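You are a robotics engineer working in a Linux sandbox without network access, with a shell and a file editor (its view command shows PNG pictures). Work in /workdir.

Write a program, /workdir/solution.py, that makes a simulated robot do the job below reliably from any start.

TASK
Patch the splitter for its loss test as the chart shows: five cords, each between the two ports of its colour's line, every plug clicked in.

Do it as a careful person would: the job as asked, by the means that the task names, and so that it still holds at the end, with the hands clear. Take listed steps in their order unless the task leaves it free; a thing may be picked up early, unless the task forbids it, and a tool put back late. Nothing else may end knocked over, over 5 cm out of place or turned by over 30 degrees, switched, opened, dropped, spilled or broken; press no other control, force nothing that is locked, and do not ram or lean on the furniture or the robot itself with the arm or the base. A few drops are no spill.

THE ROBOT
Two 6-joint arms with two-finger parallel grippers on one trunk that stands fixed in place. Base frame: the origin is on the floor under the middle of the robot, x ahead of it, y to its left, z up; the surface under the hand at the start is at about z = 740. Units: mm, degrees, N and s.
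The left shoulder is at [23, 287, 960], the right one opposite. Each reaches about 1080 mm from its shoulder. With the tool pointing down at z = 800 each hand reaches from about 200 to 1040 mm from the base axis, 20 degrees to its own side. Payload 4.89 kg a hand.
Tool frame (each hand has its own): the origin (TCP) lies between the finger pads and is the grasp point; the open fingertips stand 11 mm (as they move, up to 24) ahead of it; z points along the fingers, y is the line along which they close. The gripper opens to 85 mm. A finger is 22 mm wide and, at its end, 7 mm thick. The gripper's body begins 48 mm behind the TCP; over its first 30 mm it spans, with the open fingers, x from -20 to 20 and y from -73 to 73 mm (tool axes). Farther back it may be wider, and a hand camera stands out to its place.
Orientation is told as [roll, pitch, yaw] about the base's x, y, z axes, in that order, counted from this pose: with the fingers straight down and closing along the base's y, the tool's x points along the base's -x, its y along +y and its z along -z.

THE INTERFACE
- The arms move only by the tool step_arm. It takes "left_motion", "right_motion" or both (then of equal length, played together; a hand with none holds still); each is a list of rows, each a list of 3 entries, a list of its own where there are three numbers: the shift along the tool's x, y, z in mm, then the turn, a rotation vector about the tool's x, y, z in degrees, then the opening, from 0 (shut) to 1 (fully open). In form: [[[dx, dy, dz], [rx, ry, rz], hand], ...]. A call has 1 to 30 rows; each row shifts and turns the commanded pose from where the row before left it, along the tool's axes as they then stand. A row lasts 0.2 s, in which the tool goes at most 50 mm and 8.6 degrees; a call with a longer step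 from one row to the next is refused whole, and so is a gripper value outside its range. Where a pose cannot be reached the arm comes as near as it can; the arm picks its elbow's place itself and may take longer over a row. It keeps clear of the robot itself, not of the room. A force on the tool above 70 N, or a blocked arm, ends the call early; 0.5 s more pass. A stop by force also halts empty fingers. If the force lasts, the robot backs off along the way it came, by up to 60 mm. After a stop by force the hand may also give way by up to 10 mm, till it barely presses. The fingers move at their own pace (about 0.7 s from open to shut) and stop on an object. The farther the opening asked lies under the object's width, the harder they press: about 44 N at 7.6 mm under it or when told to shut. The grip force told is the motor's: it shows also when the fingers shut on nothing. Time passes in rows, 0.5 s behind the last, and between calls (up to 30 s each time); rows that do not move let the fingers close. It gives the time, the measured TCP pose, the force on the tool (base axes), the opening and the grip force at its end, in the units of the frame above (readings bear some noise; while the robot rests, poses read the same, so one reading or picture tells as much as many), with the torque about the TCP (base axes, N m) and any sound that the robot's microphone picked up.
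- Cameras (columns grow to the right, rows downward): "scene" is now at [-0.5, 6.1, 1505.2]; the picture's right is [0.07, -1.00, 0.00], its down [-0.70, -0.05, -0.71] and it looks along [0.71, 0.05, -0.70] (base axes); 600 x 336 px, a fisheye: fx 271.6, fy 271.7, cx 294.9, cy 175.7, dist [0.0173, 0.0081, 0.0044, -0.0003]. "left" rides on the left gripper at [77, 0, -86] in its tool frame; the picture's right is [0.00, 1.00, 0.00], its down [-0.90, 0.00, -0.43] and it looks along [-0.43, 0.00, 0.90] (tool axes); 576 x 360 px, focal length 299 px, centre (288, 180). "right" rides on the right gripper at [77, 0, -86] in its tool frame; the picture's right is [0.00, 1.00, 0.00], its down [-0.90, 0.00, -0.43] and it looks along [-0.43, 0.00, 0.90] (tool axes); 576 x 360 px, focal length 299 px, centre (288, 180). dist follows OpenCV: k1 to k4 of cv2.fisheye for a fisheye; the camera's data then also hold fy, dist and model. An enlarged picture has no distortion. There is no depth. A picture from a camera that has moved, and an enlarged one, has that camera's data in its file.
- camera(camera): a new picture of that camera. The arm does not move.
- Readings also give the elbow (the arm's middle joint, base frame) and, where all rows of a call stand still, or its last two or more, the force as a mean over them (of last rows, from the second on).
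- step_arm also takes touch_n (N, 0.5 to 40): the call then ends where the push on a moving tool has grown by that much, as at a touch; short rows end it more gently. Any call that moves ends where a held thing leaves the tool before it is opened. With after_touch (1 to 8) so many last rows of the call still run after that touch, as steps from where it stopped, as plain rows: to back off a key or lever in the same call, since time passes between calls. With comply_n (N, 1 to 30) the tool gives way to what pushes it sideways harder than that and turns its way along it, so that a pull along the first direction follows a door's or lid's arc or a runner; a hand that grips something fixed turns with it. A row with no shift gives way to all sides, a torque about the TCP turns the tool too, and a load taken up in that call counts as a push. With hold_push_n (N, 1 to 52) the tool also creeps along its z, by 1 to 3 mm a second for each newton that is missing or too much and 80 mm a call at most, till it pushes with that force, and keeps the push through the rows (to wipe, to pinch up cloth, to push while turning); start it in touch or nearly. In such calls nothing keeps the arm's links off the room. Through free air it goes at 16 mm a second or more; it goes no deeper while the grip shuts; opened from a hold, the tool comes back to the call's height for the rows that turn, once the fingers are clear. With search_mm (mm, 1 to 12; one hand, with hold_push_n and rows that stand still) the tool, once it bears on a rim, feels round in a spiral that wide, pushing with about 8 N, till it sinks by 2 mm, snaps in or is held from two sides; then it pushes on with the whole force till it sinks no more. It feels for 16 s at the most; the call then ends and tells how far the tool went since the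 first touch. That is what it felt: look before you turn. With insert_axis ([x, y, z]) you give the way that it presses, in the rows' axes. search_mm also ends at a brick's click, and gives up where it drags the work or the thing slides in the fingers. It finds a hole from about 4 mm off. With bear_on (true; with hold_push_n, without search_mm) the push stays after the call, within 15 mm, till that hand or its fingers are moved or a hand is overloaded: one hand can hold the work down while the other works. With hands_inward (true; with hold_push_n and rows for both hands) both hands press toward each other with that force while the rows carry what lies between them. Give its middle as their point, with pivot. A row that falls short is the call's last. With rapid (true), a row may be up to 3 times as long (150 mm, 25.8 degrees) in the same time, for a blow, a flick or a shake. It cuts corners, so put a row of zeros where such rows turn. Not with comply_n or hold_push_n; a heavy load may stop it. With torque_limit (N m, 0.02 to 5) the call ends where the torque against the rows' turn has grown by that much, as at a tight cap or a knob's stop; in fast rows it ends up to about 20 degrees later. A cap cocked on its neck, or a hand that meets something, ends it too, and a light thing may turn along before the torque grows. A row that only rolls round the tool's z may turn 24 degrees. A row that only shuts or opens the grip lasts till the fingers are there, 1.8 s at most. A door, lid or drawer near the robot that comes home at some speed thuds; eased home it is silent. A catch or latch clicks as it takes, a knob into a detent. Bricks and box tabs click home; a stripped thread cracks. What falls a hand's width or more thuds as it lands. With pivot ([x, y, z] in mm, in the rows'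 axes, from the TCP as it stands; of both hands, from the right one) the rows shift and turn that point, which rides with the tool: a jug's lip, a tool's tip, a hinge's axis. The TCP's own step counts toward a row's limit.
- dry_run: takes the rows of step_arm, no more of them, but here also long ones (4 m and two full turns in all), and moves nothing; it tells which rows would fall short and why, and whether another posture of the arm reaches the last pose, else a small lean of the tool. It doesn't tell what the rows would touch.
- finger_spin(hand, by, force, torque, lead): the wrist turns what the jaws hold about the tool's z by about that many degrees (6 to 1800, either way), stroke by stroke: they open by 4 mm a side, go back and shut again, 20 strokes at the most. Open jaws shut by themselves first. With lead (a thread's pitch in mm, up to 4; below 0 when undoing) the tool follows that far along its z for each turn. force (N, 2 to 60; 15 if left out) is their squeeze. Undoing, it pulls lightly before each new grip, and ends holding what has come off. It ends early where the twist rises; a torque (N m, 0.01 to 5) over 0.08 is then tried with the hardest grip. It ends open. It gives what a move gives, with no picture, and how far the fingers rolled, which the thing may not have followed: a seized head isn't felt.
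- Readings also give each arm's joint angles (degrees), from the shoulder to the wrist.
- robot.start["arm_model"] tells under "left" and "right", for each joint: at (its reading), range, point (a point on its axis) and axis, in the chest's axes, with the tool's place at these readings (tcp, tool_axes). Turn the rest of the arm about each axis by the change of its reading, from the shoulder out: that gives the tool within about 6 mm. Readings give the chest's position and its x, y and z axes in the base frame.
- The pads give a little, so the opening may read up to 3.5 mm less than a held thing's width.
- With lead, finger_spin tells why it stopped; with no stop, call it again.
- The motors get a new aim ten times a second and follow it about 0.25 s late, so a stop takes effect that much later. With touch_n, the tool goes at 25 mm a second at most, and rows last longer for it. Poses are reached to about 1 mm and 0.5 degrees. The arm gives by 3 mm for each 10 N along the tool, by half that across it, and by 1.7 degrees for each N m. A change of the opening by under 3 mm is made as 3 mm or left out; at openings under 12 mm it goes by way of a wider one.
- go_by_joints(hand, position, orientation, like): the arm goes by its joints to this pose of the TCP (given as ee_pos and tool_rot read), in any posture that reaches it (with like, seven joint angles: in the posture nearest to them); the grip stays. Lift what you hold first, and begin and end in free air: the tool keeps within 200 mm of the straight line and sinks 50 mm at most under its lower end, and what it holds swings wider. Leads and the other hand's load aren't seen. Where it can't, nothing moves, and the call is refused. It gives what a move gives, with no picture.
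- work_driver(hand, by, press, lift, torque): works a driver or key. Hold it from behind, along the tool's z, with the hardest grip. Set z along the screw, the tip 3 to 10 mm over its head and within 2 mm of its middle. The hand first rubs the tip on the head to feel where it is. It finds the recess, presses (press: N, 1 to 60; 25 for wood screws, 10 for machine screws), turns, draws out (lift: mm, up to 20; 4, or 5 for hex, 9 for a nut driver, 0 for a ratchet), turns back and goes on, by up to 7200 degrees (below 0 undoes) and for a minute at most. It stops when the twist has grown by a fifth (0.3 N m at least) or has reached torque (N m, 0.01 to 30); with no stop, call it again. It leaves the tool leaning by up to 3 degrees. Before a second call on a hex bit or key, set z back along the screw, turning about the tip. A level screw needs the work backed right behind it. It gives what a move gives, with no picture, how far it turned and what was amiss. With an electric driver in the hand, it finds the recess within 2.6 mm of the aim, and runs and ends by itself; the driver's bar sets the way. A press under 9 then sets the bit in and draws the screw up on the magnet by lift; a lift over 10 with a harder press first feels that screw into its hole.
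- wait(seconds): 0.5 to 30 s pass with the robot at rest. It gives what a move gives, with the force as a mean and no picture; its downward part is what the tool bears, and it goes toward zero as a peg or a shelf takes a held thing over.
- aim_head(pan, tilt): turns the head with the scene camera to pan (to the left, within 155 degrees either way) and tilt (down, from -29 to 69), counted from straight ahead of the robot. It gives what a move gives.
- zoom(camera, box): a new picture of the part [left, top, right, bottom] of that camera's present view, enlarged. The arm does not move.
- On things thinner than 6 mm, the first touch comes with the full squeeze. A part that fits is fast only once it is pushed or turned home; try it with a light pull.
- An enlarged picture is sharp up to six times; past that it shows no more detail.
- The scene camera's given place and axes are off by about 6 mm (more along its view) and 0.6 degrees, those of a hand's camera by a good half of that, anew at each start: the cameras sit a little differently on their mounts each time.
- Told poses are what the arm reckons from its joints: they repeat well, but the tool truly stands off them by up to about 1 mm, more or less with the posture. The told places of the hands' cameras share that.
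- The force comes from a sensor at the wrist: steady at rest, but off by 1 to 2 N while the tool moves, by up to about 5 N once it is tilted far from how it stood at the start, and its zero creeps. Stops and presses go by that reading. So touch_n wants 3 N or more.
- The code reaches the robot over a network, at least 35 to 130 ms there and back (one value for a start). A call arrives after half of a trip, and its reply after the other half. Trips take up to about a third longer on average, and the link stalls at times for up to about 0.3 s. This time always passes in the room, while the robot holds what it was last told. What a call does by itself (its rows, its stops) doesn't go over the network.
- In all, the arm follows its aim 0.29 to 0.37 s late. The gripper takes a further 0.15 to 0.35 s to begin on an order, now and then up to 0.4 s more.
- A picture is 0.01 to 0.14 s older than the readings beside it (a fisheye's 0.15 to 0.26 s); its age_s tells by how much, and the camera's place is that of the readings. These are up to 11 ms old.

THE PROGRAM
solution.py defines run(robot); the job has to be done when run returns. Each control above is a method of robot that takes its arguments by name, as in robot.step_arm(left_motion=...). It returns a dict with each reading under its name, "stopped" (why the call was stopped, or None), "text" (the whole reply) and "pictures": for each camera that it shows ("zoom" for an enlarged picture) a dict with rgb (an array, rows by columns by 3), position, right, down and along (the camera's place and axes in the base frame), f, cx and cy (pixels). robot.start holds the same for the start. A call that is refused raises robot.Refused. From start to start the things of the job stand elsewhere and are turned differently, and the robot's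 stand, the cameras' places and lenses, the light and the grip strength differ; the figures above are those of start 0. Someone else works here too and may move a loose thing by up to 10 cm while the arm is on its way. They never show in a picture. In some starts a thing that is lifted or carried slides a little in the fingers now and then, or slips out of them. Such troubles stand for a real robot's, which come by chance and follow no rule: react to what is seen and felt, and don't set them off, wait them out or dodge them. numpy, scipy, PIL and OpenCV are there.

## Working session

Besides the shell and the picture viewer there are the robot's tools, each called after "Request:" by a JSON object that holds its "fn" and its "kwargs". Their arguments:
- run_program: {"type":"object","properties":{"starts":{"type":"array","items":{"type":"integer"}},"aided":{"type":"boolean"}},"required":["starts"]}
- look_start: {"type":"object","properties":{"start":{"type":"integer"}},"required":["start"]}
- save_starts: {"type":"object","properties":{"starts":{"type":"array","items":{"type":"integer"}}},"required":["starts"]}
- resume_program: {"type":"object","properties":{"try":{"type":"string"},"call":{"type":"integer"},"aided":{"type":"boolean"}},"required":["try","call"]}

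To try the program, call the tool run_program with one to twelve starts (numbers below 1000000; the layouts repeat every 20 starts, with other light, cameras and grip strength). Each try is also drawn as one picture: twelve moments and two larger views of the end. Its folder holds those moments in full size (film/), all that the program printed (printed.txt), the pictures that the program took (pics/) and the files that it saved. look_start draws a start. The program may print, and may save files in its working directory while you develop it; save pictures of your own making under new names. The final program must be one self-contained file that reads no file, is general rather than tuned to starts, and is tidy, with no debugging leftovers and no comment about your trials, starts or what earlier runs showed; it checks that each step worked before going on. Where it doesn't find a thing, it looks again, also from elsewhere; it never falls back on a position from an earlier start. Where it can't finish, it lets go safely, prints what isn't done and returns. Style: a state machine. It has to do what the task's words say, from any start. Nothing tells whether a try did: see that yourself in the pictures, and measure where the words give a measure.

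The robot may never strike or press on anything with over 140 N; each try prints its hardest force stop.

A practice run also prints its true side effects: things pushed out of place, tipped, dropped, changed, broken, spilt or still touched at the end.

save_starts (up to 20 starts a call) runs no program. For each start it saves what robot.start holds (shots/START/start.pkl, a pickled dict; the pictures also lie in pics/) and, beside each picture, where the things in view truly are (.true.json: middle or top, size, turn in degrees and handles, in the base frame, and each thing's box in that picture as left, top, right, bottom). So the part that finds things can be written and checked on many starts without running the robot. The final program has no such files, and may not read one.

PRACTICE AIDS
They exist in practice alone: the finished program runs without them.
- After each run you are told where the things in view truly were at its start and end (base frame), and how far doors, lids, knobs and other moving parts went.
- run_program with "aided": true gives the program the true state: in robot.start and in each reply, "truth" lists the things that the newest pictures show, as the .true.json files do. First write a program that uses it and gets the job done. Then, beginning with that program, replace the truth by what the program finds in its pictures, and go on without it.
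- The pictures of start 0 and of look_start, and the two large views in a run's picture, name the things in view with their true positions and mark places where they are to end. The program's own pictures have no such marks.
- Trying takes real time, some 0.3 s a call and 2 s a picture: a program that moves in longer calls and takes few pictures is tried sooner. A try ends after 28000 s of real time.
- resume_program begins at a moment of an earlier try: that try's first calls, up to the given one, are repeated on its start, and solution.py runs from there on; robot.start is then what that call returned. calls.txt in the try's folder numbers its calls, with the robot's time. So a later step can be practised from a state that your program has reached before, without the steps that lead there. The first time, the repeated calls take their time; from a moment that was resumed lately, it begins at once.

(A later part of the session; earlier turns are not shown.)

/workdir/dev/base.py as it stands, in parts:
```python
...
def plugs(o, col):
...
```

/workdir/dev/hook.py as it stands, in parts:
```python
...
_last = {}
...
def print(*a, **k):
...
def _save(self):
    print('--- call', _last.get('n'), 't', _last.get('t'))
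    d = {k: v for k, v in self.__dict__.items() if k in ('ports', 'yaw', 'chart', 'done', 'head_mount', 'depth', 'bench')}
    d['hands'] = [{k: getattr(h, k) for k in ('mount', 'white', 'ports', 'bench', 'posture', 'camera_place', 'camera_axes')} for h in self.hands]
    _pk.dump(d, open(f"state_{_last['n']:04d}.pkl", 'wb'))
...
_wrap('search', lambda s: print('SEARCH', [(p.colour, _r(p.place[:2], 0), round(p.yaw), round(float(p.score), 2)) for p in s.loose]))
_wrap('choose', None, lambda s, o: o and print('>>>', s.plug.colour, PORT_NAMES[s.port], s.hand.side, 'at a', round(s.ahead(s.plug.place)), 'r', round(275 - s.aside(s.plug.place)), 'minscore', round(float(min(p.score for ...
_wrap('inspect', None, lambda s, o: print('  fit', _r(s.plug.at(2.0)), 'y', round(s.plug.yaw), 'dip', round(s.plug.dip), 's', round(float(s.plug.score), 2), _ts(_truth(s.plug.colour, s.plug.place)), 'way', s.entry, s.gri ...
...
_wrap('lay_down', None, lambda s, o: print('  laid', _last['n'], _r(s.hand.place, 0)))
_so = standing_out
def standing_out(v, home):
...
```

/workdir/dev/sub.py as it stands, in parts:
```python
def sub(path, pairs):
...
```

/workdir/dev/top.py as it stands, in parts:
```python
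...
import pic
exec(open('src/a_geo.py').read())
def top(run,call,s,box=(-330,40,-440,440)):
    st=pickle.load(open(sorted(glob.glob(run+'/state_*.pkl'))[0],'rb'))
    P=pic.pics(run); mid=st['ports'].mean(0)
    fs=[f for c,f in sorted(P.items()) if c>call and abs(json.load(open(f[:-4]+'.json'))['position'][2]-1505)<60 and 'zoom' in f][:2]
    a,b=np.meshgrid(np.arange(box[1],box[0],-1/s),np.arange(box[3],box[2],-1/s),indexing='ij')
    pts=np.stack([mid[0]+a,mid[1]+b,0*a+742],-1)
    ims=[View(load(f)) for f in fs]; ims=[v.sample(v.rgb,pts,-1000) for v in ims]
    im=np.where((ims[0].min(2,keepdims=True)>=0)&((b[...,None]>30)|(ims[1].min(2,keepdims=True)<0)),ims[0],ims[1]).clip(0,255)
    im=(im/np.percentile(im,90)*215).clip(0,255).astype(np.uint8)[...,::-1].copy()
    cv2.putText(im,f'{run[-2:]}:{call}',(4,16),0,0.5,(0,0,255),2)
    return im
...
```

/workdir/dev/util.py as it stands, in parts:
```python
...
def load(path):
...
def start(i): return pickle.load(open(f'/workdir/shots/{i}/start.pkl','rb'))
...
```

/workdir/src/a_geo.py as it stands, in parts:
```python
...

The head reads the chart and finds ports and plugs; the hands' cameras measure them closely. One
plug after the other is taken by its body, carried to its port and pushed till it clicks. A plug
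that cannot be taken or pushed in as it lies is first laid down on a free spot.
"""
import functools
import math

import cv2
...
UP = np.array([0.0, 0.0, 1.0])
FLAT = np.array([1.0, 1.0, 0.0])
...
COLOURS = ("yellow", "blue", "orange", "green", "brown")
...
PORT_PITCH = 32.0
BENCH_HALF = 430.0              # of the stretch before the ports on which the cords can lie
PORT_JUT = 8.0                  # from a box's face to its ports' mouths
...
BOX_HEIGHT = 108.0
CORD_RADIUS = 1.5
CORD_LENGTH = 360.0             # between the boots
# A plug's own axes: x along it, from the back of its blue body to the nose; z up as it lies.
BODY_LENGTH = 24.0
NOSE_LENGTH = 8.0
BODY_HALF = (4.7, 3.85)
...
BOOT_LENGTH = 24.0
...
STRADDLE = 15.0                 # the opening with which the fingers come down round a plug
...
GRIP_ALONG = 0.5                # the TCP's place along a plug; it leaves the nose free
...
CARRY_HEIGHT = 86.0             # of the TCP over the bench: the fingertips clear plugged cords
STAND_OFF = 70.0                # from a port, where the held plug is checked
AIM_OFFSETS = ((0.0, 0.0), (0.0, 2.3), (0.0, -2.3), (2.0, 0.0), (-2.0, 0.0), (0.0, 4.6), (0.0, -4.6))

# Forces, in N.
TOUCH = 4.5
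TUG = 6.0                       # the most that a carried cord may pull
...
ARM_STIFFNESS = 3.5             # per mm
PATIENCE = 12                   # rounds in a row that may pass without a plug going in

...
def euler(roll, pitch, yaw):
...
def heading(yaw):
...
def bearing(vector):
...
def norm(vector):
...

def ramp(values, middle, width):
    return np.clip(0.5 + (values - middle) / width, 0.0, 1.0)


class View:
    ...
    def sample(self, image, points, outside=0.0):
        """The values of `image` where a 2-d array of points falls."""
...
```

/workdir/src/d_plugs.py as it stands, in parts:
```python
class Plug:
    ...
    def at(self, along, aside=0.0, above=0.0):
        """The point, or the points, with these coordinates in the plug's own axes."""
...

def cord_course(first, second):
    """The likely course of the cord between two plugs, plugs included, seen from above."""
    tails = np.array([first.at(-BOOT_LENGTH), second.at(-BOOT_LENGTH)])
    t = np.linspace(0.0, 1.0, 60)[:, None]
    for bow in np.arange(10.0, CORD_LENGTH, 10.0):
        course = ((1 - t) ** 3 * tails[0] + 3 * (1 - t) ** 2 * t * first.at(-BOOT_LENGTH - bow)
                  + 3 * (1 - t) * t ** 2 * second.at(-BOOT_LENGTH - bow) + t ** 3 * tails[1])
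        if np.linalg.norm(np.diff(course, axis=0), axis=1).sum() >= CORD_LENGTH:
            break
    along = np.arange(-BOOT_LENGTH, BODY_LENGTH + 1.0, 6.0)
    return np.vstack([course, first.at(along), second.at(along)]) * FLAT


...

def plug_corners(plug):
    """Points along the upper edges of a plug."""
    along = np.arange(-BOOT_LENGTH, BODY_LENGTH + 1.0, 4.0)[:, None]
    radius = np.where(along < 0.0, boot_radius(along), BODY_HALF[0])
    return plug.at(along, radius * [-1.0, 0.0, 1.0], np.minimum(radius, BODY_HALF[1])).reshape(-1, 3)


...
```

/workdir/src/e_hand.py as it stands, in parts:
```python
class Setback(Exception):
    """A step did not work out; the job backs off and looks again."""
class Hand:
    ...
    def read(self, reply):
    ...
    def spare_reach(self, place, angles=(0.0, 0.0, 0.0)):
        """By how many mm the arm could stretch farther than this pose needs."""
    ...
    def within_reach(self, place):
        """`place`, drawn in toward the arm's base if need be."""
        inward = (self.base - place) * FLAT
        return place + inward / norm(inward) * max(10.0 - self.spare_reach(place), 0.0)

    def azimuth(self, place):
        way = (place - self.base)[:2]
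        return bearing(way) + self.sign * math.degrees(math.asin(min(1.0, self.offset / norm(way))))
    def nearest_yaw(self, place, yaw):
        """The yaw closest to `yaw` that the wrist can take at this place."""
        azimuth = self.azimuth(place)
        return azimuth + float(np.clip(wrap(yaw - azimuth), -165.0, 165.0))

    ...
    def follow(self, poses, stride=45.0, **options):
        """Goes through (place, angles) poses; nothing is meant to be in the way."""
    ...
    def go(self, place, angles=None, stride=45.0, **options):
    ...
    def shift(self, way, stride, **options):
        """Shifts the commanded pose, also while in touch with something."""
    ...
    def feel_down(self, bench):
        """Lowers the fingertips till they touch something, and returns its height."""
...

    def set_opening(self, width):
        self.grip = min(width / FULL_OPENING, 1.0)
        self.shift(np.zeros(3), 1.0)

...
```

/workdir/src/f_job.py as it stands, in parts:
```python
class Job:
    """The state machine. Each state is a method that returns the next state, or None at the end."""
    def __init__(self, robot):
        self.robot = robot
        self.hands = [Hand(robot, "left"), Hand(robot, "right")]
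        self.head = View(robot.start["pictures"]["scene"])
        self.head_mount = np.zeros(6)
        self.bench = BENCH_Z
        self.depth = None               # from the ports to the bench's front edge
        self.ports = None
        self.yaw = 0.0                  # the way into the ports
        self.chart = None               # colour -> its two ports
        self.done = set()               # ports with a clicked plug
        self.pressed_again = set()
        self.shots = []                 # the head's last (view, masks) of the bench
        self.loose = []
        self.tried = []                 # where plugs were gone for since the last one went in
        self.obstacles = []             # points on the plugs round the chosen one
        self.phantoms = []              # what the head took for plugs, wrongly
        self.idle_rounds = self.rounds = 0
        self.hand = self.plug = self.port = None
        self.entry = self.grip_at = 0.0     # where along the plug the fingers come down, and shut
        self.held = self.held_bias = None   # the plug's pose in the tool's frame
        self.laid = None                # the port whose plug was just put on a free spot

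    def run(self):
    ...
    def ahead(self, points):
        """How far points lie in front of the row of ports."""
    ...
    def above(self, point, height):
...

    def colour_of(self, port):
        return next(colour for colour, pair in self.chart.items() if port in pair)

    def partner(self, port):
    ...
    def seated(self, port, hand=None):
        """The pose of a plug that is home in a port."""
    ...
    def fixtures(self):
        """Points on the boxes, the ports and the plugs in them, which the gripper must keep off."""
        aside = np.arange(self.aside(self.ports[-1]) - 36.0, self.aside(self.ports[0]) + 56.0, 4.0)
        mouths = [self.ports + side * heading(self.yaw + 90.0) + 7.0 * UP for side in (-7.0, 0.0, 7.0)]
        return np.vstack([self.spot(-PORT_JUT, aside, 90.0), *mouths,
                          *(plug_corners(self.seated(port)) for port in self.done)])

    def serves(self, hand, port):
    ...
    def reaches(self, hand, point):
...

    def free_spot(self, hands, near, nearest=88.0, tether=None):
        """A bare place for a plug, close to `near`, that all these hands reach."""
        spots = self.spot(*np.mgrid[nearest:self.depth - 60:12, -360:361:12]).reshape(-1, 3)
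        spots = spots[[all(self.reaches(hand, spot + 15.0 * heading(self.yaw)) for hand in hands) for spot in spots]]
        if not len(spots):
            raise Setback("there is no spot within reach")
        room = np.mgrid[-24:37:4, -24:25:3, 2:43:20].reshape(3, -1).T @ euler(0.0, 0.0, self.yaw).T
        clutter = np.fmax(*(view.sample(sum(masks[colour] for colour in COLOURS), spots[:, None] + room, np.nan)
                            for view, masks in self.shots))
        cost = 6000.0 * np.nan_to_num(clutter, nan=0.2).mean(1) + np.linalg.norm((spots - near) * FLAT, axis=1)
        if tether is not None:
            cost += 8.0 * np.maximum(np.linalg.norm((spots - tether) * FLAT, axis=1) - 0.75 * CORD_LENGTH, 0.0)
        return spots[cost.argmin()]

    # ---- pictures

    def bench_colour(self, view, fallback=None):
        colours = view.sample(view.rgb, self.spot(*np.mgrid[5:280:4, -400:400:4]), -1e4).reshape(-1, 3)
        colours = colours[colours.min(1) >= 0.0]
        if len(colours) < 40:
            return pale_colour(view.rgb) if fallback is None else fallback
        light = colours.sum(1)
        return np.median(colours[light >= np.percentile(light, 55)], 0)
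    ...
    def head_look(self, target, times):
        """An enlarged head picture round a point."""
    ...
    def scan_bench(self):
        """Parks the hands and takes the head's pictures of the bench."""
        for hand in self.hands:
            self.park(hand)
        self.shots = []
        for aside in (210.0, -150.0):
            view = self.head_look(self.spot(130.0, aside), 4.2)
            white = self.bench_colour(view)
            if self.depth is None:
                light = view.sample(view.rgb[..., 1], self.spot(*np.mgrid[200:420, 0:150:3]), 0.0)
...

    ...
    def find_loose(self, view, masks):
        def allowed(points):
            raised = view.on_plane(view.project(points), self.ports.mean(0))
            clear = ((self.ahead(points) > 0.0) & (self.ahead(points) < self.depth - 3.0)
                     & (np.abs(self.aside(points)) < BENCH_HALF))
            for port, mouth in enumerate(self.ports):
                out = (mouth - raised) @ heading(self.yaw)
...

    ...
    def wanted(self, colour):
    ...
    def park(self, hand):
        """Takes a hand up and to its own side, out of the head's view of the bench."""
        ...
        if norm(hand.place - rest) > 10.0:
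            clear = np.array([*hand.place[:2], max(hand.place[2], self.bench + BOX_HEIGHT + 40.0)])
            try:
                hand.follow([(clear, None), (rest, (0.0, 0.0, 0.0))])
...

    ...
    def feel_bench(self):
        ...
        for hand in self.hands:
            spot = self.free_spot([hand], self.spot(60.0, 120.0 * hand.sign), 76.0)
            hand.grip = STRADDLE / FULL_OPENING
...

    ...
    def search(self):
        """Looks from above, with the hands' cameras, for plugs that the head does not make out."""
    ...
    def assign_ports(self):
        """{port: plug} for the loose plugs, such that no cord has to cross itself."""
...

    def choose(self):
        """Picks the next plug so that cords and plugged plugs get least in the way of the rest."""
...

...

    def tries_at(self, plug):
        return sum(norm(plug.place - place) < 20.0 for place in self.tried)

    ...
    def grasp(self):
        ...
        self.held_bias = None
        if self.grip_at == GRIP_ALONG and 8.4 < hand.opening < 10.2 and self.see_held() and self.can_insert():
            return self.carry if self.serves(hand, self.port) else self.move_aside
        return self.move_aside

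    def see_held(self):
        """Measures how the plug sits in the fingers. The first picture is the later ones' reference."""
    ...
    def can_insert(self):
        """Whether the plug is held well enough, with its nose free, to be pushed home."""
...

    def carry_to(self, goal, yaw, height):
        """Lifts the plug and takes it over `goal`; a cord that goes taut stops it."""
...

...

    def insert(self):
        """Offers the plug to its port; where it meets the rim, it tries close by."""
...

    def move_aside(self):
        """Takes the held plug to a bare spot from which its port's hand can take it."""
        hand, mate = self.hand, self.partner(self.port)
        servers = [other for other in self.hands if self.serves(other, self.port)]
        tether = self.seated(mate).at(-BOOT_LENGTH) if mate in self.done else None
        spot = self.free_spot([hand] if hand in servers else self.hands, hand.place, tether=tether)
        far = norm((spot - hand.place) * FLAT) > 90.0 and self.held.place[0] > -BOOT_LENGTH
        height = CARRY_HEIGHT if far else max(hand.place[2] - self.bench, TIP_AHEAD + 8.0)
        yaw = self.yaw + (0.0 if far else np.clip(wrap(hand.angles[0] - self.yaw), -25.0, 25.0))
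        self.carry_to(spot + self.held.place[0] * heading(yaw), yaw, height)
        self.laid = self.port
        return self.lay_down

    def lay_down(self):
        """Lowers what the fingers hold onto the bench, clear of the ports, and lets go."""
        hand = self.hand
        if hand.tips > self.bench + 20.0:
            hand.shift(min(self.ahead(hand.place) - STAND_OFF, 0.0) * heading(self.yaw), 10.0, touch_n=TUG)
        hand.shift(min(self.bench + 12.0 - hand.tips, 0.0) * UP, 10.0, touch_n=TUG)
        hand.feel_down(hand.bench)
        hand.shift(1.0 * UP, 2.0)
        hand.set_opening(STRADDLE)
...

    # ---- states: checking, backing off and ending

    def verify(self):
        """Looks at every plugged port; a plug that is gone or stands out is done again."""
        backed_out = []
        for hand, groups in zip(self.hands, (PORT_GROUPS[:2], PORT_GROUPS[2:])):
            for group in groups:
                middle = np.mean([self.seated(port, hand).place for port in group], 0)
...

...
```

View /workdir/v/a.png

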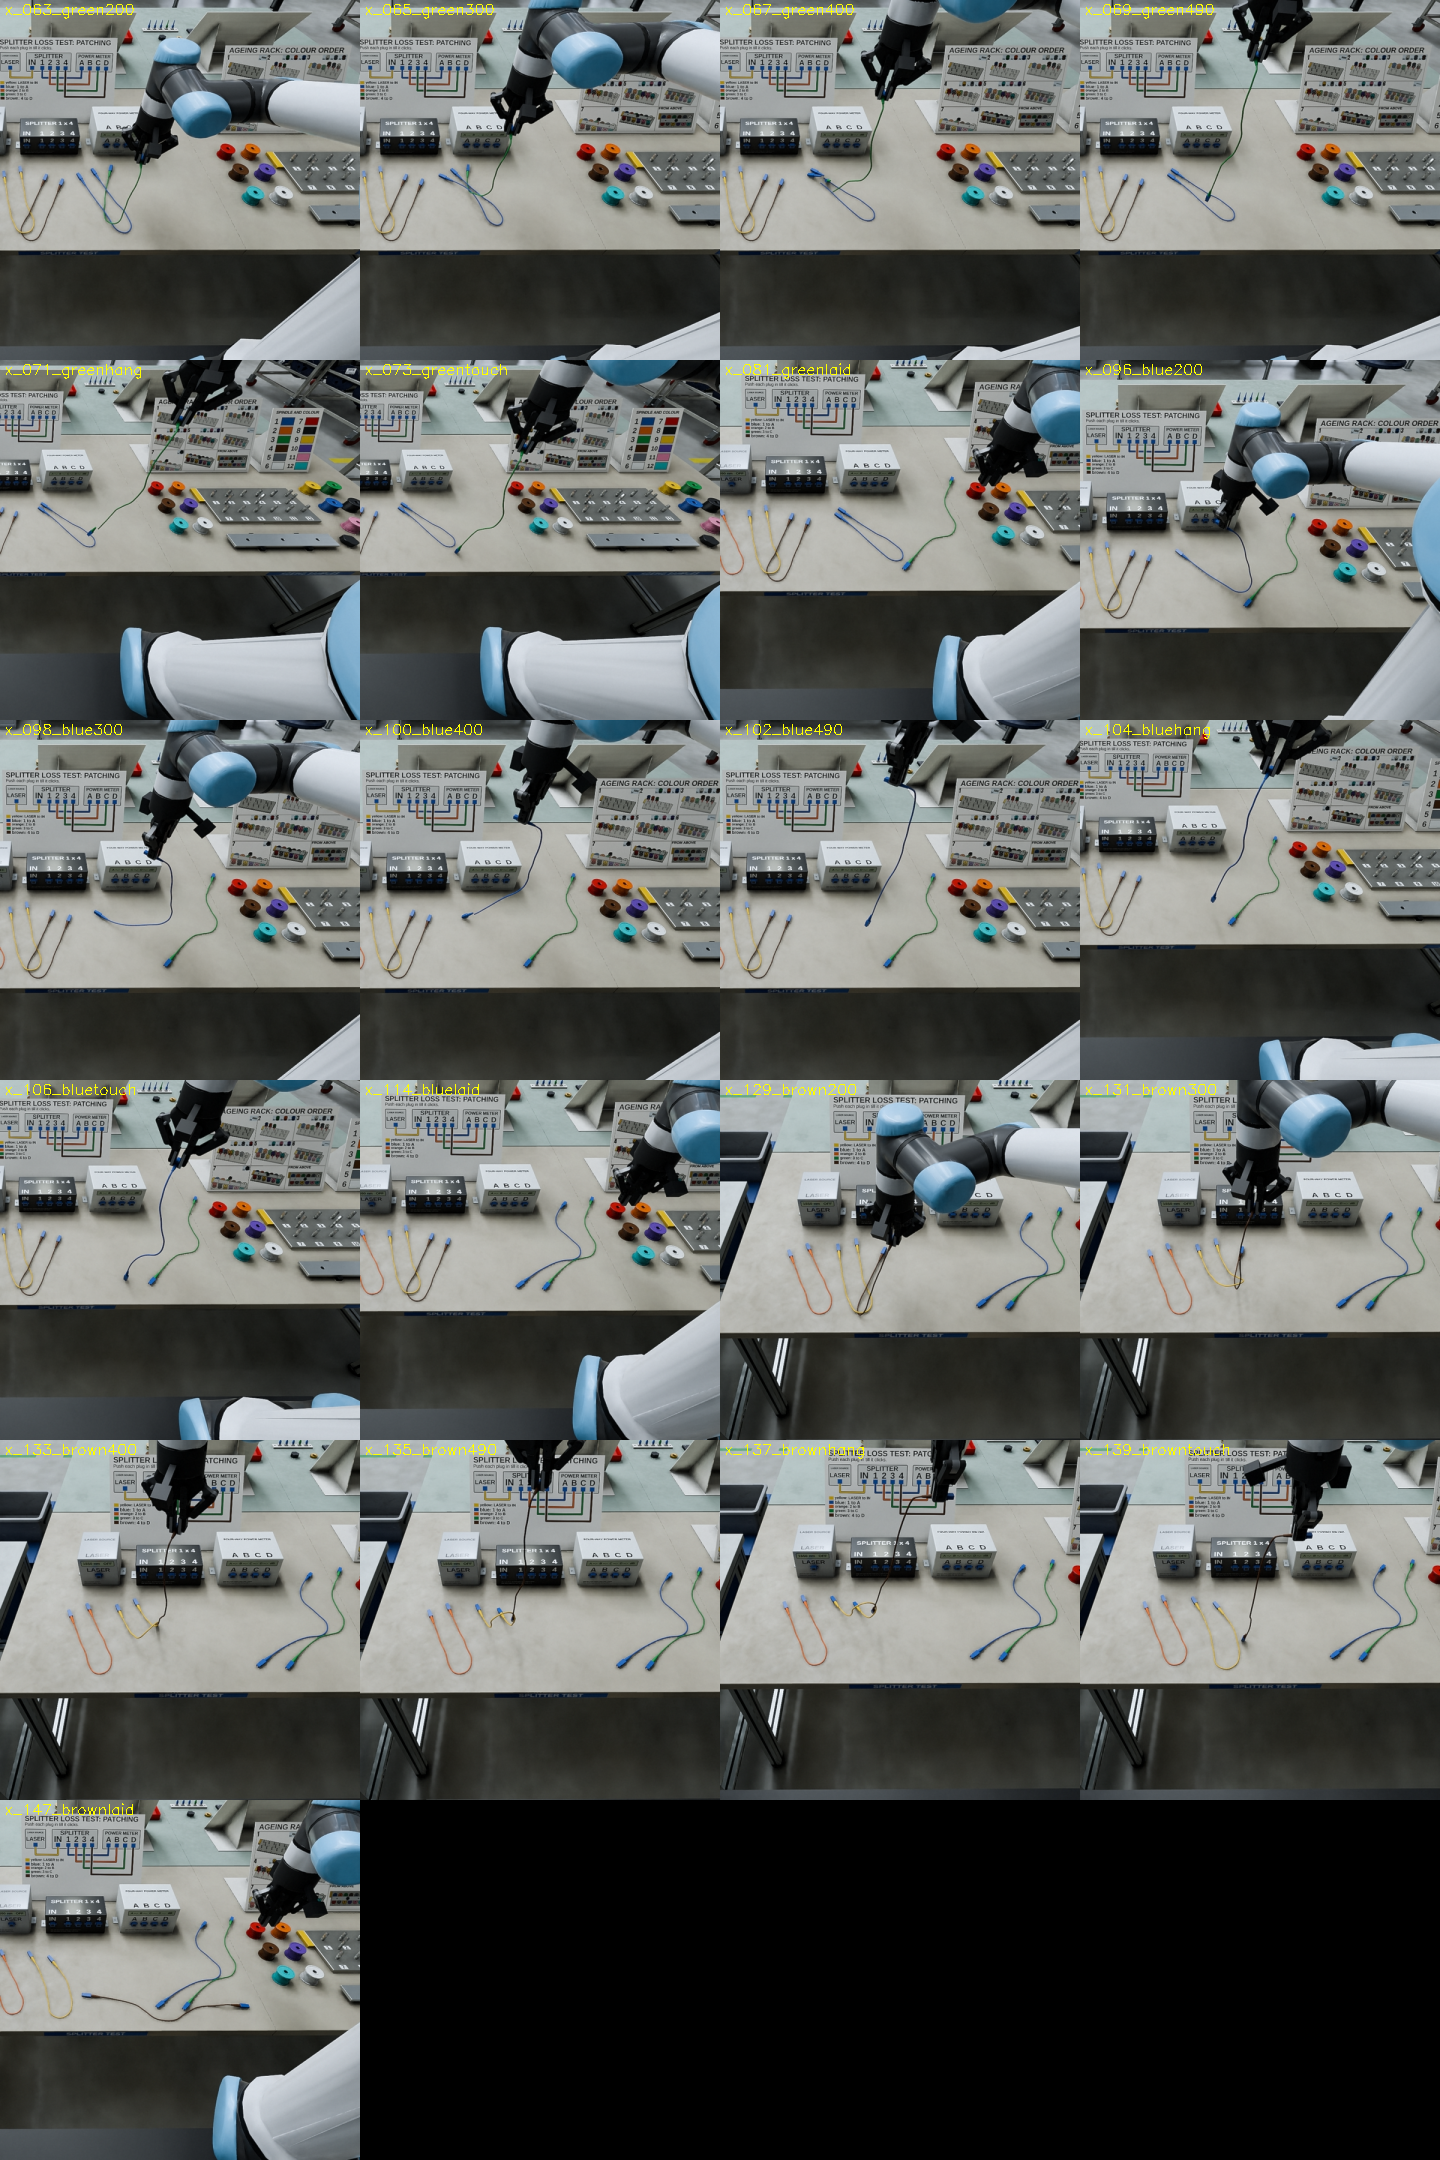

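```bash
cd /workdir && python3 - <<'E'
import pickle,numpy as np
s=pickle.load(open('runs/018_start47/start.pkl','rb'))
for side in ('left','right'): print(s['arm_model'][side]['range'])
d=pickle.load(open('runs/018_start47/state_0147.pkl','rb'))
print(d['ports'].round(0),d['yaw'],d['depth'])
E
tail -12 runs/018_start47/calls.txt | cut -c1-160; ls runs/018_start47/pics | tail -8; python3 dev/m.py v/a.png 2 1.3 runs/018_start47/x_147_brownlaid.png $(ls runs/018_start47/pics/*.png | tail -1)
```

```text
[[-170.0, 170.0], [-95.0, 112.0], [0.0, 0.0], [2.0, 164.0], [-66.0, 273.0], [-170.0, 170.0], [-175.0, 175.0]]
[[-170.0, 170.0], [-95.0, 112.0], [0.0, 0.0], [2.0, 164.0], [-66.0, 273.0], [-170.0, 170.0], [-175.0, 175.0]]
[[ 697.  149.  788.]
 [ 697.   21.  788.]
 [ 697.  -27.  788.]
 [ 697.  -59.  788.]
 [ 697.  -91.  788.]
 [ 697. -123.  788.]
 [ 697. -232.  788.]
 [ 697. -264.  788.]
 [ 697. -296.  788.]
 [ 697. -328.  788.]] 0.002552261403650391 316.0
141 225.6 s step_arm
142 226.9 s step_arm
143 229.6 s step_arm
144 231.7 s step_arm
145 232.6 s step_arm
146 233.8 s step_arm
147 237.7 s step_arm
148 237.8 s zoom
149 237.8 s zoom
150 237.9 s zoom
151 240.5 s step_arm
152 242.2 s step_arm
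169_zoom.json
169_zoom.png
178_zoom.json
178_zoom.png
179_zoom.json
179_zoom.png
180_zoom.json
180_zoom.png
```

View /workdir/v/a.png

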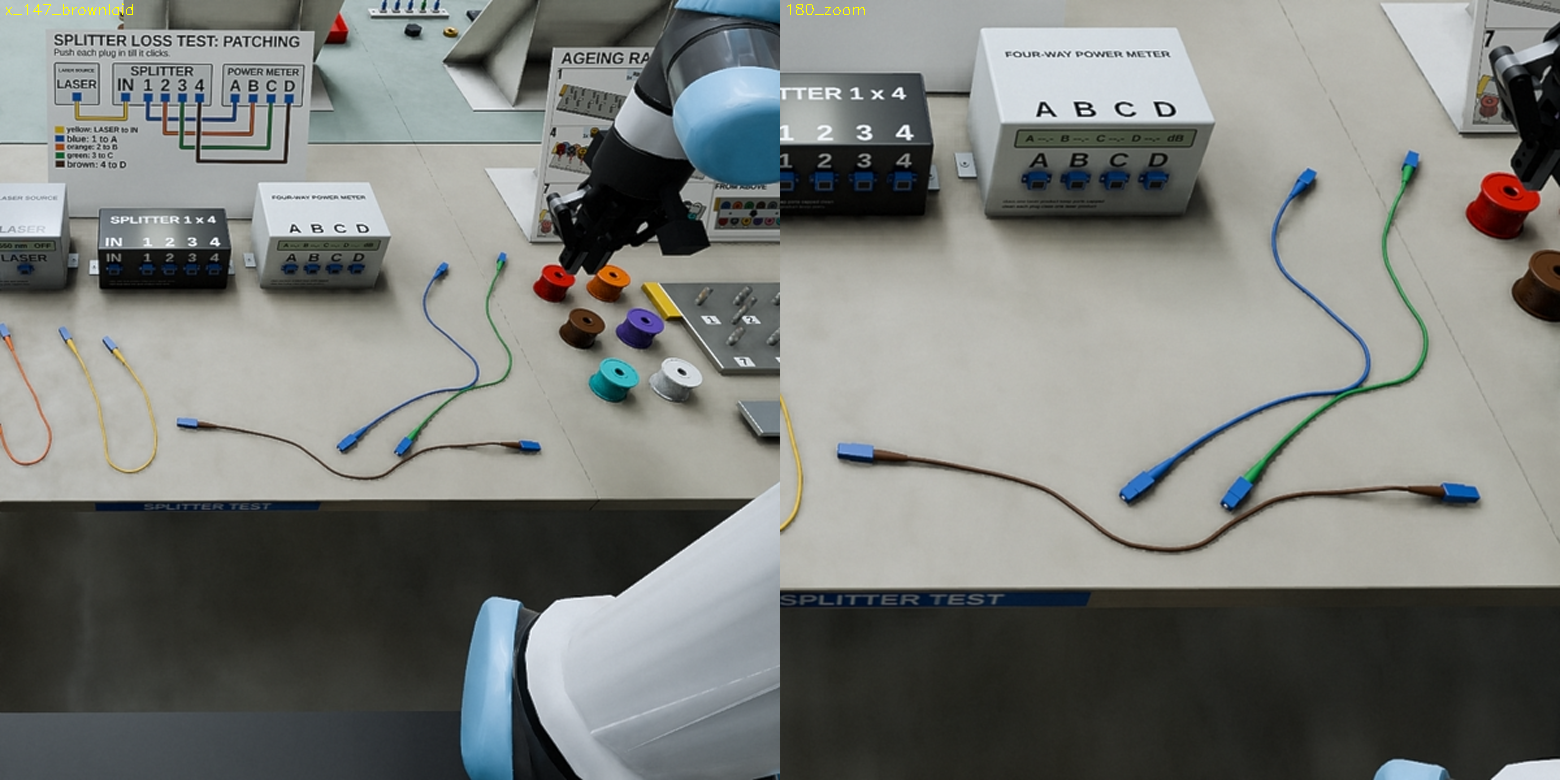

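```bash
cd /workdir && for s in 46 51; do echo == $s; grep -n "out " runs/016_start$s/log.txt | cut -c1-330 | tail -4; tail -22 runs/016_start$s/log.txt | cut -c1-150 | head -8; done; grep -n -B6 -A6 "left the" runs/016_start49/log.txt | cut -c1-220
```

```text
== 46
154: out yel 4.8;Setback: the left hand did not get to [730. -51. 893.]: None
156: out yel 0.6;Setback: the left hand did not get to [730. -51. 893.]: None
158: out yel 0.6;Setback: the left hand did not get to [730. -51. 893.]: None
160: out yel 12.0;Setback: the left hand did not get to [730. -51. 893.]: None
 out yel 0.1;Setback: the left hand did not get to [730. -51. 893.]: None
--- call 585 t 859.8
 out yel 0.0;Setback: the left hand did not get to [730. -51. 893.]: None
--- call 589 t 863.5
 out yel 0.4;Setback: the left hand did not get to [730. -51. 893.]: None
--- call 593 t 867.2
 out yel 10.6;Setback: the left hand did not get to [730. -51. 893.]: None
--- call 597 t 871.0
== 51
144: out yel -0.1;Setback: the left hand did not get to [681. -51. 893.]: None
146: out yel 0.2;Setback: the left hand did not get to [681. -51. 893.]: None
148: out yel 0.1;Setback: the left hand did not get to [681. -51. 893.]: None
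150: out yel 0.1;Setback: the left hand did not get to [681. -51. 893.]: None
 out yel 0.2;Setback: the left hand did not get to [681. -51. 893.]: None
--- call 501 t 750.2
 out yel 0.1;Setback: the left hand did not get to [681. -51. 893.]: None
--- call 505 t 753.3
 out yel 0.0;Setback: the left hand did not get to [681. -51. 893.]: None
--- call 509 t 756.5
 out yel 0.1;Setback: the left hand did not get to [681. -51. 893.]: None
--- call 513 t 759.6
53-The blue plug is in 1.
54---- call 251 t 367.0
55->>> green 3 right at a 78 r 320 minscore 0.9
56-  fit [715.9, -218.6, 743.4] y 21 dip 0 s 0.96 T [715.0, -219.0, 744.0] y21 t90 [740.0, 748.0] way 0.5 0.5
57-  held 267 True [0.2, 0.5, 21.8] p 1.3 T [1.5, -0.0, 21.1] t90
58-  grasp 267 tips 1.0 op 9.1 carry
59:   ! 268 stopped in row 6 (right hand): the held thing left the tool; the commanded pose is now the measured one
60:Setback: the right hand did not get to [ 726. -140.  826.]: stopped in row 6 (right hand): the held thing left the tool; the commanded pose is now the measured one
61---- call 269 t 394.0
62->>> orange B right at a 88 r 18 minscore 0.93
63-  fit [703.3, 82.2, 743.4] y 13 dip 0 s 0.84 T [703.0, 81.0, 744.0] y13 t90 [740.0, 748.0] way 0.5 0.5
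64-  held 282 True [0.4, 0.5, 21.6] p 0.6 T [2.1, -0.2, 21.0] t90
65-  grasp 282 tips 1.0 op 9.1 carry
66-  held 286 True [0.3, 0.5, 21.5] p 0.9 T [1.0, 0.5, 21.2] t90
```

```bash
cd /workdir && python3 - <<'E'
import json,glob,numpy as np
for s in range(20):
    f=glob.glob(f'shots/{s}/pics/*scene*.true.json')[0]
    T=json.load(open(f)); T=T if isinstance(T,list) else T.get('things',T)
    if s==0: print(sorted({t['name'] for t in T})); print(T[0])
    g=lambda n:[t for t in T if n in t['name']]
    pl=np.array([t['centre'] for t in g('cord plug')]); bb=g('bobbin')
    c=np.array([t['centre'] for t in bb]); 
    print(s,'plugs y',pl[:,1].min(),pl[:,1].max(),'x',pl[:,0].min(),pl[:,0].max(),'bob',[(t['name'].split()[0],t['centre'][:2]) for t in sorted(bb,key=lambda t:-t['centre'][1])[:3]])
E
```

```text
['blue cord plug', 'blue test cord', 'brown cord plug', 'brown test cord', 'green cord plug', 'green test cord', 'orange cord plug', 'orange test cord', 'teal sample bobbin', 'yellow cord plug', 'yellow test cord']
{'name': 'yellow test cord', 'centre': [622.0, 73.0, 742.0], 'corners': [[710.0, 31.0, 744.0], [719.0, 83.0, 744.0], [553.0, 104.0, 741.0], [546.0, 67.0, 741.0]], 'top_z': 744.0, 'box': [275, 184, 300, 222]}
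0 plugs y -201.0 170.0 x 701.0 802.0 bob [('teal', [680.0, -625.0])]
1 plugs y -149.0 373.0 x 538.0 586.0 bob []
2 plugs y -236.0 320.0 x 645.0 690.0 bob []
3 plugs y -264.0 145.0 x 681.0 796.0 bob []
4 plugs y -214.0 236.0 x 587.0 718.0 bob [('brown', [665.0, -575.0])]
5 plugs y -245.0 259.0 x 554.0 660.0 bob []
6 plugs y -316.0 119.0 x 608.0 717.0 bob [('brown', [665.0, -675.0])]
7 plugs y -291.0 217.0 x 579.0 632.0 bob [('red', [700.0, -625.0])]
8 plugs y -197.0 336.0 x 594.0 660.0 bob []
9 plugs y -267.0 132.0 x 634.0 758.0 bob [('teal', [630.0, -675.0])]
10 plugs y -257.0 238.0 x 623.0 704.0 bob []
11 plugs y -351.0 163.0 x 558.0 651.0 bob []
12 plugs y -132.0 319.0 x 639.0 762.0 bob [('teal', [630.0, -525.0])]
13 plugs y -277.0 103.0 x 545.0 701.0 bob [('brown', [665.0, -625.0])]
14 plugs y -161.0 307.0 x 692.0 767.0 bob [('teal', [680.0, -525.0])]
15 plugs y -175.0 271.0 x 698.0 808.0 bob []
16 plugs y -215.0 180.0 x 654.0 787.0 bob [('teal', [680.0, -625.0])]
17 plugs y -264.0 235.0 x 561.0 616.0 bob []
18 plugs y -280.0 243.0 x 637.0 759.0 bob [('teal', [630.0, -625.0])]
19 plugs y -351.0 187.0 x 570.0 655.0 bob []
```

```bash
cd /workdir && cp -r src src_v1 && cat > /tmp/e.py <<'E'
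import sys,re; sys.path.insert(0,'dev')
from sub import sub
sub('src/a_geo.py',[
('''The head reads the chart and finds ports and plugs; the hands' cameras measure them closely. One
plug after the other is taken by its body, carried to its port and pushed till it clicks. A plug
that cannot be taken or pushed in as it lies is first laid down on a free spot.
"""
import functools
import math
''','''The head reads the chart and finds ports and plugs; the hands' cameras measure them closely. One
plug after the other is taken by its body, carried to its port and pushed till it clicks. A cord that
is caught up in others is lifted right out first, and one that patched cords would cover is laid aside.
"""
import math
'''),
('BENCH_HALF = 430.0  ','BENCH_HALF = 465.0  '),
('''CORD_LENGTH = 360.0             # between the boots
''','''CORD_LENGTH = 360.0             # between the boots
CORD_SPAN = 315.0               # boots farther apart than this draw each other along
BELLY = 200.0                   # how far before the ports a patched cord lies, at most
'''),
('''STAND_OFF = 70.0 ''','''HANG_HEIGHT = 510.0             # of the TCP, at which a cord held by one plug hangs free
PAY_OUT = 480.0                 # the TCP's height plus its way along a lane, as it lays a cord down
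STAND_OFF = 70.0 '''),
('''
# Forces, in N.''','''
# Lanes in which cords are laid aside: start, bend and end, each as (before, left of) the row's middle.
PARKING_LANES = (((252.0, -225.0), (150.0, -415.0), (-30.0, -425.0)),
                 ((252.0, -105.0), (140.0, -315.0), (-30.0, -335.0)),
                 ((245.0, 330.0), (245.0, 140.0), (245.0, -50.0)))

# Forces, in N.'''),
('PATIENCE = 12  ','PATIENCE = 16  '),
('''def ramp(''','''def curve(start, bend, end):
    """Points along the smooth curve from `start` to `end` that is drawn toward `bend`."""
    share = np.linspace(0.0, 1.0, 13)[:, None]
    return (1.0 - share) ** 2 * start + 2.0 * share * (1.0 - share) * bend + share ** 2 * end


def ramp('''),
])
s=open('src/d_plugs.py').read()
s=s[:s.index('def cord_course')]+s[s.index('def plug_corners'):]
open('src/d_plugs.py','w').write(s)
sub('src/e_hand.py',[
('''        inward = (self.base - place) * FLAT
        return place + inward / norm(inward) * max(10.0 - self.spare_reach(place), 0.0)
''','''        inward = (self.base - place) * FLAT
        for _ in range(4):
            place = place + inward / norm(inward) * max(10.0 - self.spare_reach(place), 0.0)
        return place
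'''),
('-165.0, 165.0','-171.0, 171.0'),
('''    def set_opening(''','''    def rise(self, height):
        """Goes straight up; where a cord holds the fingers back, it slips out from under it."""
        for dodge, limit in ((-30.0, TUG), (60.0, TUG), (-30.0, TUG), (0.0, 2.0 * TUG)):
            if self.place[2] > height - 8.0 or not self.shift((height - self.place[2]) * UP, 15.0, touch_n=limit):
                return
            self.shift(-12.0 * UP, 6.0, touch_n=TUG)
            self.shift(dodge * heading(self.angles[0]), 10.0, touch_n=TUG)
        raise Setback(f"the {self.side} hand is held down")

    def set_opening('''),
])
s=open('src/f_job.py').read()
def between(a,b,new):
    global s
    i=s.index(a); j=s.index(b,i); s=s[:i]+new+s[j:]
between('    def free_spot','    # ---- pictures','''    def covered(self, points, colours):
        """How surely the head last saw one of these colours at points; unseen points count a little."""
        return np.nan_to_num(np.fmax.reduce([view.sample(sum(masks[colour] for colour in colours), points, np.nan)
                                             for view, masks in self.shots]), nan=0.2)

    def free_spot(self, hands, near, tether=None):
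        """A bare place for a plug or the fingers, close to `near`, that all these hands reach."""
        spots = self.spot(*np.mgrid[76:self.depth - 60:12, -420:361:12]).reshape(-1, 3)
        spots = spots[[all(self.reaches(hand, spot + 15.0 * heading(self.yaw)) for hand in hands) for spot in spots]]
        if not len(spots):
            raise Setback("there is no spot within reach")
        room = np.mgrid[-24:37:4, -24:25:3, 2:43:20].reshape(3, -1).T @ euler(0.0, 0.0, self.yaw).T
        cost = 6000.0 * self.covered(spots[:, None] + room, COLOURS).mean(1)
        cost += np.linalg.norm((spots - near) * FLAT, axis=1)
        if tether is not None:
            cost += 8.0 * np.maximum(np.linalg.norm((spots - tether) * FLAT, axis=1) - 0.75 * CORD_LENGTH, 0.0)
        return spots[cost.argmin()]

    def free_lane(self, lanes, colour):
        """Of lanes for a cord, best first, the one at whose start other cords are least in the way."""
        lanes = [lane for lane in lanes if self.reaches(self.hand, lane[0]) and self.reaches(self.hand, lane[-1])]
        if not lanes:
            raise Setback(f"there is no place for the {colour} cord within reach")
        room = np.mgrid[-20:110:3, -40:41:3, 2:3].reshape(3, -1).T
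        rooms = np.array([lane[0] + room @ euler(0.0, 0.0, bearing(lane[1] - lane[0])).T for lane in lanes])
        clutter = self.covered(rooms, [other for other in COLOURS if other != colour]).mean(1)
        return lanes[np.argmin(clutter + np.linspace(0.0, 0.025, len(lanes)))]

''')
between('    def choose(self):','    def tries_at','''    def in_the_way(self, colour):
        """The colours of the cords still to be laid aside lest this one, once patched, cover their plugs."""
        left, right = self.aside(self.ports[sorted(self.chart[colour])])
        return {plug.colour for plug in self.loose for point in plug.at([-12.0, 12.0])
                if right - 28.0 < self.aside(point) < left + 28.0 and self.ahead(point) < BELLY
                and self.wanted(plug.colour) == 2} - self.parked - {colour}

    def tangled(self):
        """The colours of the loose cords that touch another one."""
        cells = self.spot(*np.mgrid[-20.0:self.depth + 30.0:1.5, -BENCH_HALF:BENCH_HALF:1.5], CORD_RADIUS)
        cords = self.covered(cells, [colour for colour in COLOURS if self.wanted(colour)]) > 0.35
        heaps, _ = ndimage.label(ndimage.binary_dilation(cords, iterations=2), np.ones((3, 3)))
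        colours = {}
        for plug in self.loose:
            for heap in np.unique(heaps[np.linalg.norm(cells - plug.at(-BOOT_LENGTH), axis=2) < 6.0]):
                colours.setdefault(heap, set()).add(plug.colour)
        return set().union(*(found for heap, found in colours.items() if heap and len(found) > 1))

    def choose(self):
        """Picks the next plug, its port and what is to be done with it."""
        ends, tangled = self.assign_ports(), self.tangled()
        blockers = {colour: self.in_the_way(colour) for colour in COLOURS if self.wanted(colour)}

        def span(port):
            mate = ends.get(self.partner(port)) if port in ends else None
            return norm(self.seated(port).at(-BOOT_LENGTH) - mate.at(-BOOT_LENGTH)) if mate else CORD_LENGTH

        options = []
        for port, plug in ends.items():
            mate, blocked = self.partner(port), bool(blockers[plug.colour])
            if mate in self.done:
                cost, errand = 5.0 * blocked, self.carry
            elif blocked and any(plug.colour in colours for colours in blockers.values()):
                cost, errand = 3.5 + self.aside(plug.place) / 500.0, self.lay_aside
            elif plug.colour in tangled or min(span(port), span(mate)) > CORD_SPAN:
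                cost, errand, port = 1.6 + 0.1 * (port < mate) + 5.0 * blocked, self.lay_out, max(port, mate)
            else:
                cost, errand = 1.0 + abs(span(port) - 230.0) / 300.0 + 5.0 * blocked, self.carry
                cost += 2.0 * (span(port) > CORD_SPAN) - self.aside(plug.place) / 2000.0
            cost += 0.7 * self.tries_at(plug) + 3.0 * (plug.score < 0.7)
            for hand in self.hands:
                if self.reaches(hand, plug.place):
                    suits = hand.sign < 0.0 if errand == self.lay_aside else self.serves(hand, port)
                    options.append((cost + 1.5 * (not suits) - 1e-4 * hand.spare_reach(plug.place),
                                    plug, port, hand, errand))
        if not options:
            raise Setback("no loose plug is to be seen within reach")
        _, self.plug, self.port, self.hand, self.errand = min(options, key=lambda option: option[0])
        return self.inspect

''')
between('    def carry_to','    def insert','''    def carry_to(self, goal, yaw):
        """Lifts the plug and takes it over `goal`, round the boxes; a cord that goes taut stops it."""
        hand = self.hand
        start, goal = self.above(hand.place, CARRY_HEIGHT), self.above(goal, CARRY_HEIGHT)
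        clear = start + min(self.ahead(start) - STAND_OFF, 0.0) * heading(self.yaw)
        hand.follow([(start, None), (clear, None), (goal, (hand.nearest_yaw(goal, yaw), 0.0, 0.0))], 15.0, touch_n=TUG)

    def carry(self):
        mouth, yaw = self.hand.ports[self.port]
        self.carry_to(mouth - STAND_OFF * heading(yaw), yaw)
        return self.insert

    def lift_into(self, lanes):
        """Lifts the held cord out from among the others, and lowers it along a lane, free plug first."""
        hand = self.hand
        lane = self.free_lane(lanes, self.held.colour)
        over = hand.place - 90.0 * heading(hand.angles[0])
        over = self.spot(np.clip(self.ahead(over), 110.0, self.depth - 110.0), self.aside(over), HANG_HEIGHT)
        hand.follow([(self.above(hand.place, CARRY_HEIGHT), None), (hand.within_reach(over), None)], 15.0, touch_n=TUG)
        steps = np.diff(lane, axis=0)
        ways = np.cumsum(np.linalg.norm(steps, axis=1))
        poses = [(hand.within_reach(self.above(point, max(PAY_OUT - way, CARRY_HEIGHT))),
                  (hand.nearest_yaw(point, bearing(step)), 0.0, 0.0))
                 for point, step, way in zip(lane[1:], steps, ways) if way > 50.0]
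        hand.go(hand.within_reach(self.above(poses[0][0], HANG_HEIGHT)), poses[0][1], 15.0, touch_n=TUG)
        hand.follow(poses + [(self.above(lane[-1], CARRY_HEIGHT), None)], 15.0, touch_n=TUG)

    def lay_out(self):
        """Brings the held plug before its port such that its mate comes to lie near the bench's front."""
        aside = self.aside(self.ports[self.port])
        self.lift_into([curve(self.spot(self.depth - 68.0, aside + offset), self.spot(self.depth - 105.0, aside),
                              self.spot(STAND_OFF, aside)) for offset in np.arange(240.0, 100.0, -20.0)])
        return self.insert

    def lay_aside(self):
        """Lays the held cord where it is out of the way."""
        self.lift_into([curve(*(self.spot(*point) for point in lane)) for lane in PARKING_LANES])
        self.parked.add(self.held.colour)
        return self.lay_down

''')
between('    def move_aside','    # ---- states: checking','''    def move_aside(self):
        """Takes the held plug to a bare spot from which its port's hand can take it."""
        hand, mate = self.hand, self.partner(self.port)
        tether = self.seated(mate).at(-BOOT_LENGTH) if mate in self.done else None
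        spot = self.free_spot([hand] if self.serves(hand, self.port) else self.hands, hand.place, tether)
        yaw = hand.angles[0] if tether is None else bearing(spot - tether + 100.0 * heading(self.yaw))
        self.carry_to(spot + self.held.place[0] * heading(yaw), yaw)
        return self.lay_down

    def lay_down(self):
        """Lowers what the fingers hold onto the bench, clear of the ports, and lets go."""
        hand = self.hand
        if hand.tips > self.bench + 20.0 and self.before_boxes(hand.place):
            hand.shift(min(self.ahead(hand.place) - STAND_OFF, 0.0) * heading(self.yaw), 10.0, touch_n=TUG)
        hand.shift(min(self.bench + 12.0 - hand.tips, 0.0) * UP, 10.0, touch_n=TUG)
        hand.feel_down(hand.bench)
        hand.shift(1.0 * UP, 2.0)
        hand.set_opening(STRADDLE)
        return self.look

''')
open('src/f_job.py','w').write(s)
sub('src/f_job.py',[
('''        self.laid = None                # the port whose plug was just put on a free spot
''',''),
('''        self.hand = self.plug = self.port = None
''','''        self.parked = set()             # colours of the cords that were laid aside
        self.hand = self.plug = self.port = None
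        self.errand = None              # the state that follows a good grasp
'''),
('''    def colour_of(''','''    def before_boxes(self, points):
        """Whether points lie before or behind the boxes, rather than beside the row."""
        left, right = self.aside(self.ports[[0, -1]])
        return (self.aside(points) < left + 130.0) & (self.aside(points) > right - 100.0)

    def colour_of('''),
('''        aside = np.arange(self.aside(self.ports[-1]) - 36.0, self.aside(self.ports[0]) + 56.0, 4.0)
''','''        aside = np.arange(self.aside(self.ports[-1]) - 36.0, self.aside(self.ports[0]) + 56.0, 4.0)
        flanks = [self.spot(-np.arange(PORT_JUT, 110.0, 4.0), end, 90.0) for end in aside[[0, -1]]]
'''),
('self.spot(-PORT_JUT, aside, 90.0), *mouths,','self.spot(-PORT_JUT, aside, 90.0), *flanks, *mouths,'),
('''        for aside in (210.0, -150.0):
            view = self.head_look(self.spot(130.0, aside), 4.2)
''','''        for ahead, aside in ((130.0, 230.0), (130.0, -60.0), (100.0, -300.0)):
            view = self.head_look(self.spot(ahead, aside), 4.2)
'''),
('''            clear = ((self.ahead(points) > 0.0) & (self.ahead(points) < self.depth - 3.0)
                     & (np.abs(self.aside(points)) < BENCH_HALF))
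''','''            clear = ((self.ahead(points) > np.where(self.before_boxes(points), 0.0, -90.0))
                     & (self.ahead(points) < self.depth - 3.0) & (np.abs(self.aside(points)) < BENCH_HALF))
'''),
('''            clear = np.array([*hand.place[:2], max(hand.place[2], self.bench + BOX_HEIGHT + 40.0)])
''','''            hand.rise(self.bench + CARRY_HEIGHT + 14.0)
            clear = np.array([*hand.place[:2], max(hand.place[2], self.bench + BOX_HEIGHT + 40.0)])
'''),
('120.0 * hand.sign), 76.0)','120.0 * hand.sign))'),
('''        if self.grip_at == GRIP_ALONG and 8.4 < hand.opening < 10.2 and self.see_held() and self.can_insert():
            return self.carry if self.serves(hand, self.port) else self.move_aside
        return self.move_aside
''','''        if self.errand == self.lay_aside:
            return self.errand
        if (self.grip_at == GRIP_ALONG and 8.4 < hand.opening < 10.2 and self.serves(hand, self.port)
                and self.see_held() and self.can_insert()):
            return self.errand
        return self.lay_aside if self.errand == self.lay_out else self.move_aside
'''),
('''        backed_out = []
        for hand, groups''','''        backed_out = []
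        self.park(self.hand)
        for hand, groups'''),
])
sub('dev/hook.py',[
("PORT_NAMES[s.port], s.hand.side, 'at a'","PORT_NAMES[s.port], s.hand.side, s.errand.__name__, 'a'"),
("'minscore', round(float(min(p.score for p in s.loose)), 2)","'min', round(float(min(p.score for p in s.loose)), 2), 'tangled', ','.join(c[:2] for c in s.tangled())"),
("'depth', 'bench')}","'depth', 'bench', 'parked')}"),
("_so = standing_out","""_fl = Job.free_lane
def _free_lane(s, *a):
    lane = _fl(s, *a); print('  lane', _last['n'], 'r', round(275 - s.aside(lane[0])), '->', round(275 - s.aside(lane[-1]))); return lane
Job.free_lane = _free_lane
_so = standing_out"""),
])
E
python3 /tmp/e.py && dev/build.sh dev/hook.py
cat > dev/brief.py <<'E'
"""brief.py run... : the log with plain, successful picks folded into one line."""
import sys,re
for run in sys.argv[1:]:
    print('=====',run)
    text=open(run+'/log.txt').read()
    for block in text.split('--- call ')[1:]:
        L=block.strip().split('\n')
        tags=[l.split()[0] for l in L[1:]]
        plain='!' not in block and 'Setback' not in block and 'False' not in block and tags.count('press')<=1 and tags[:2]==['>>>','fit'] and tags[-1] in('The','laid') and 'move_aside' not in block and 'cord' not in tags
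        if plain:
            m=L[1].split(); y=re.search(r'\] y (\S+) dip (\S+)',L[2]); way=L[2].split('way')[1]
            pr=[l for l in L if l.startswith('  press')]; lane=[l for l in L if l.startswith('  lane')]
            peak='pk%d'%max(int(x) for x in re.findall(r'/(-?\d+)',pr[0].split('*')[0]+' /0')) if pr else ''
            print(L[0].split()[0],m[1],m[2],m[3][0],m[4],f'a{m[6]} r{m[8]} y{y[1]}','' if y[2]=='0' else 'dip'+y[2],'' if way==' 0.5 0.5' else 'way'+way,''.join(lane[0].split()[2:]) if lane else '',peak,'T:'+m[12] if len(m)>12 else '')
        else:
            print(L[0].split()[0]); 
            for l in L[1:]:
                l=re.sub(r'the force on the tool changed.*','touch',l); l=l.replace('; the commanded pose is now the measured one','')
                if l.startswith(' out'): l=re.sub(r' out [a-z]+','',l)
                print('   ',l.strip()[:200])
E
sed -i 's/\[:2\]$/[:3]/; s/box=(-330,40,-440,440)/box=(-330,90,-480,440)/' dev/top.py && python3 - <<'E'
import re
s=open('/workdir/dev/top.py').read()
i=s.index('    im=np.where('); j=s.index('\n',i)
s=s[:i]+"    cost=np.array([np.where(m.min(2)>=0,abs(b-c),1e4) for m,c in zip(ims,(230,-60,-300))]); im=np.take_along_axis(np.array(ims),cost.argmin(0)[None,...,None],0)[0].clip(0,255)"+s[j:]
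open('/workdir/dev/top.py','w').write(s)
E
grep -n "fs=" dev/top.py
```

```text
1697 solution.py
9:    fs=[f for c,f in sorted(P.items()) if c>call and abs(json.load(open(f[:-4]+'.json'))['position'][2]-1505)<60 and 'zoom' in f][:3]
```

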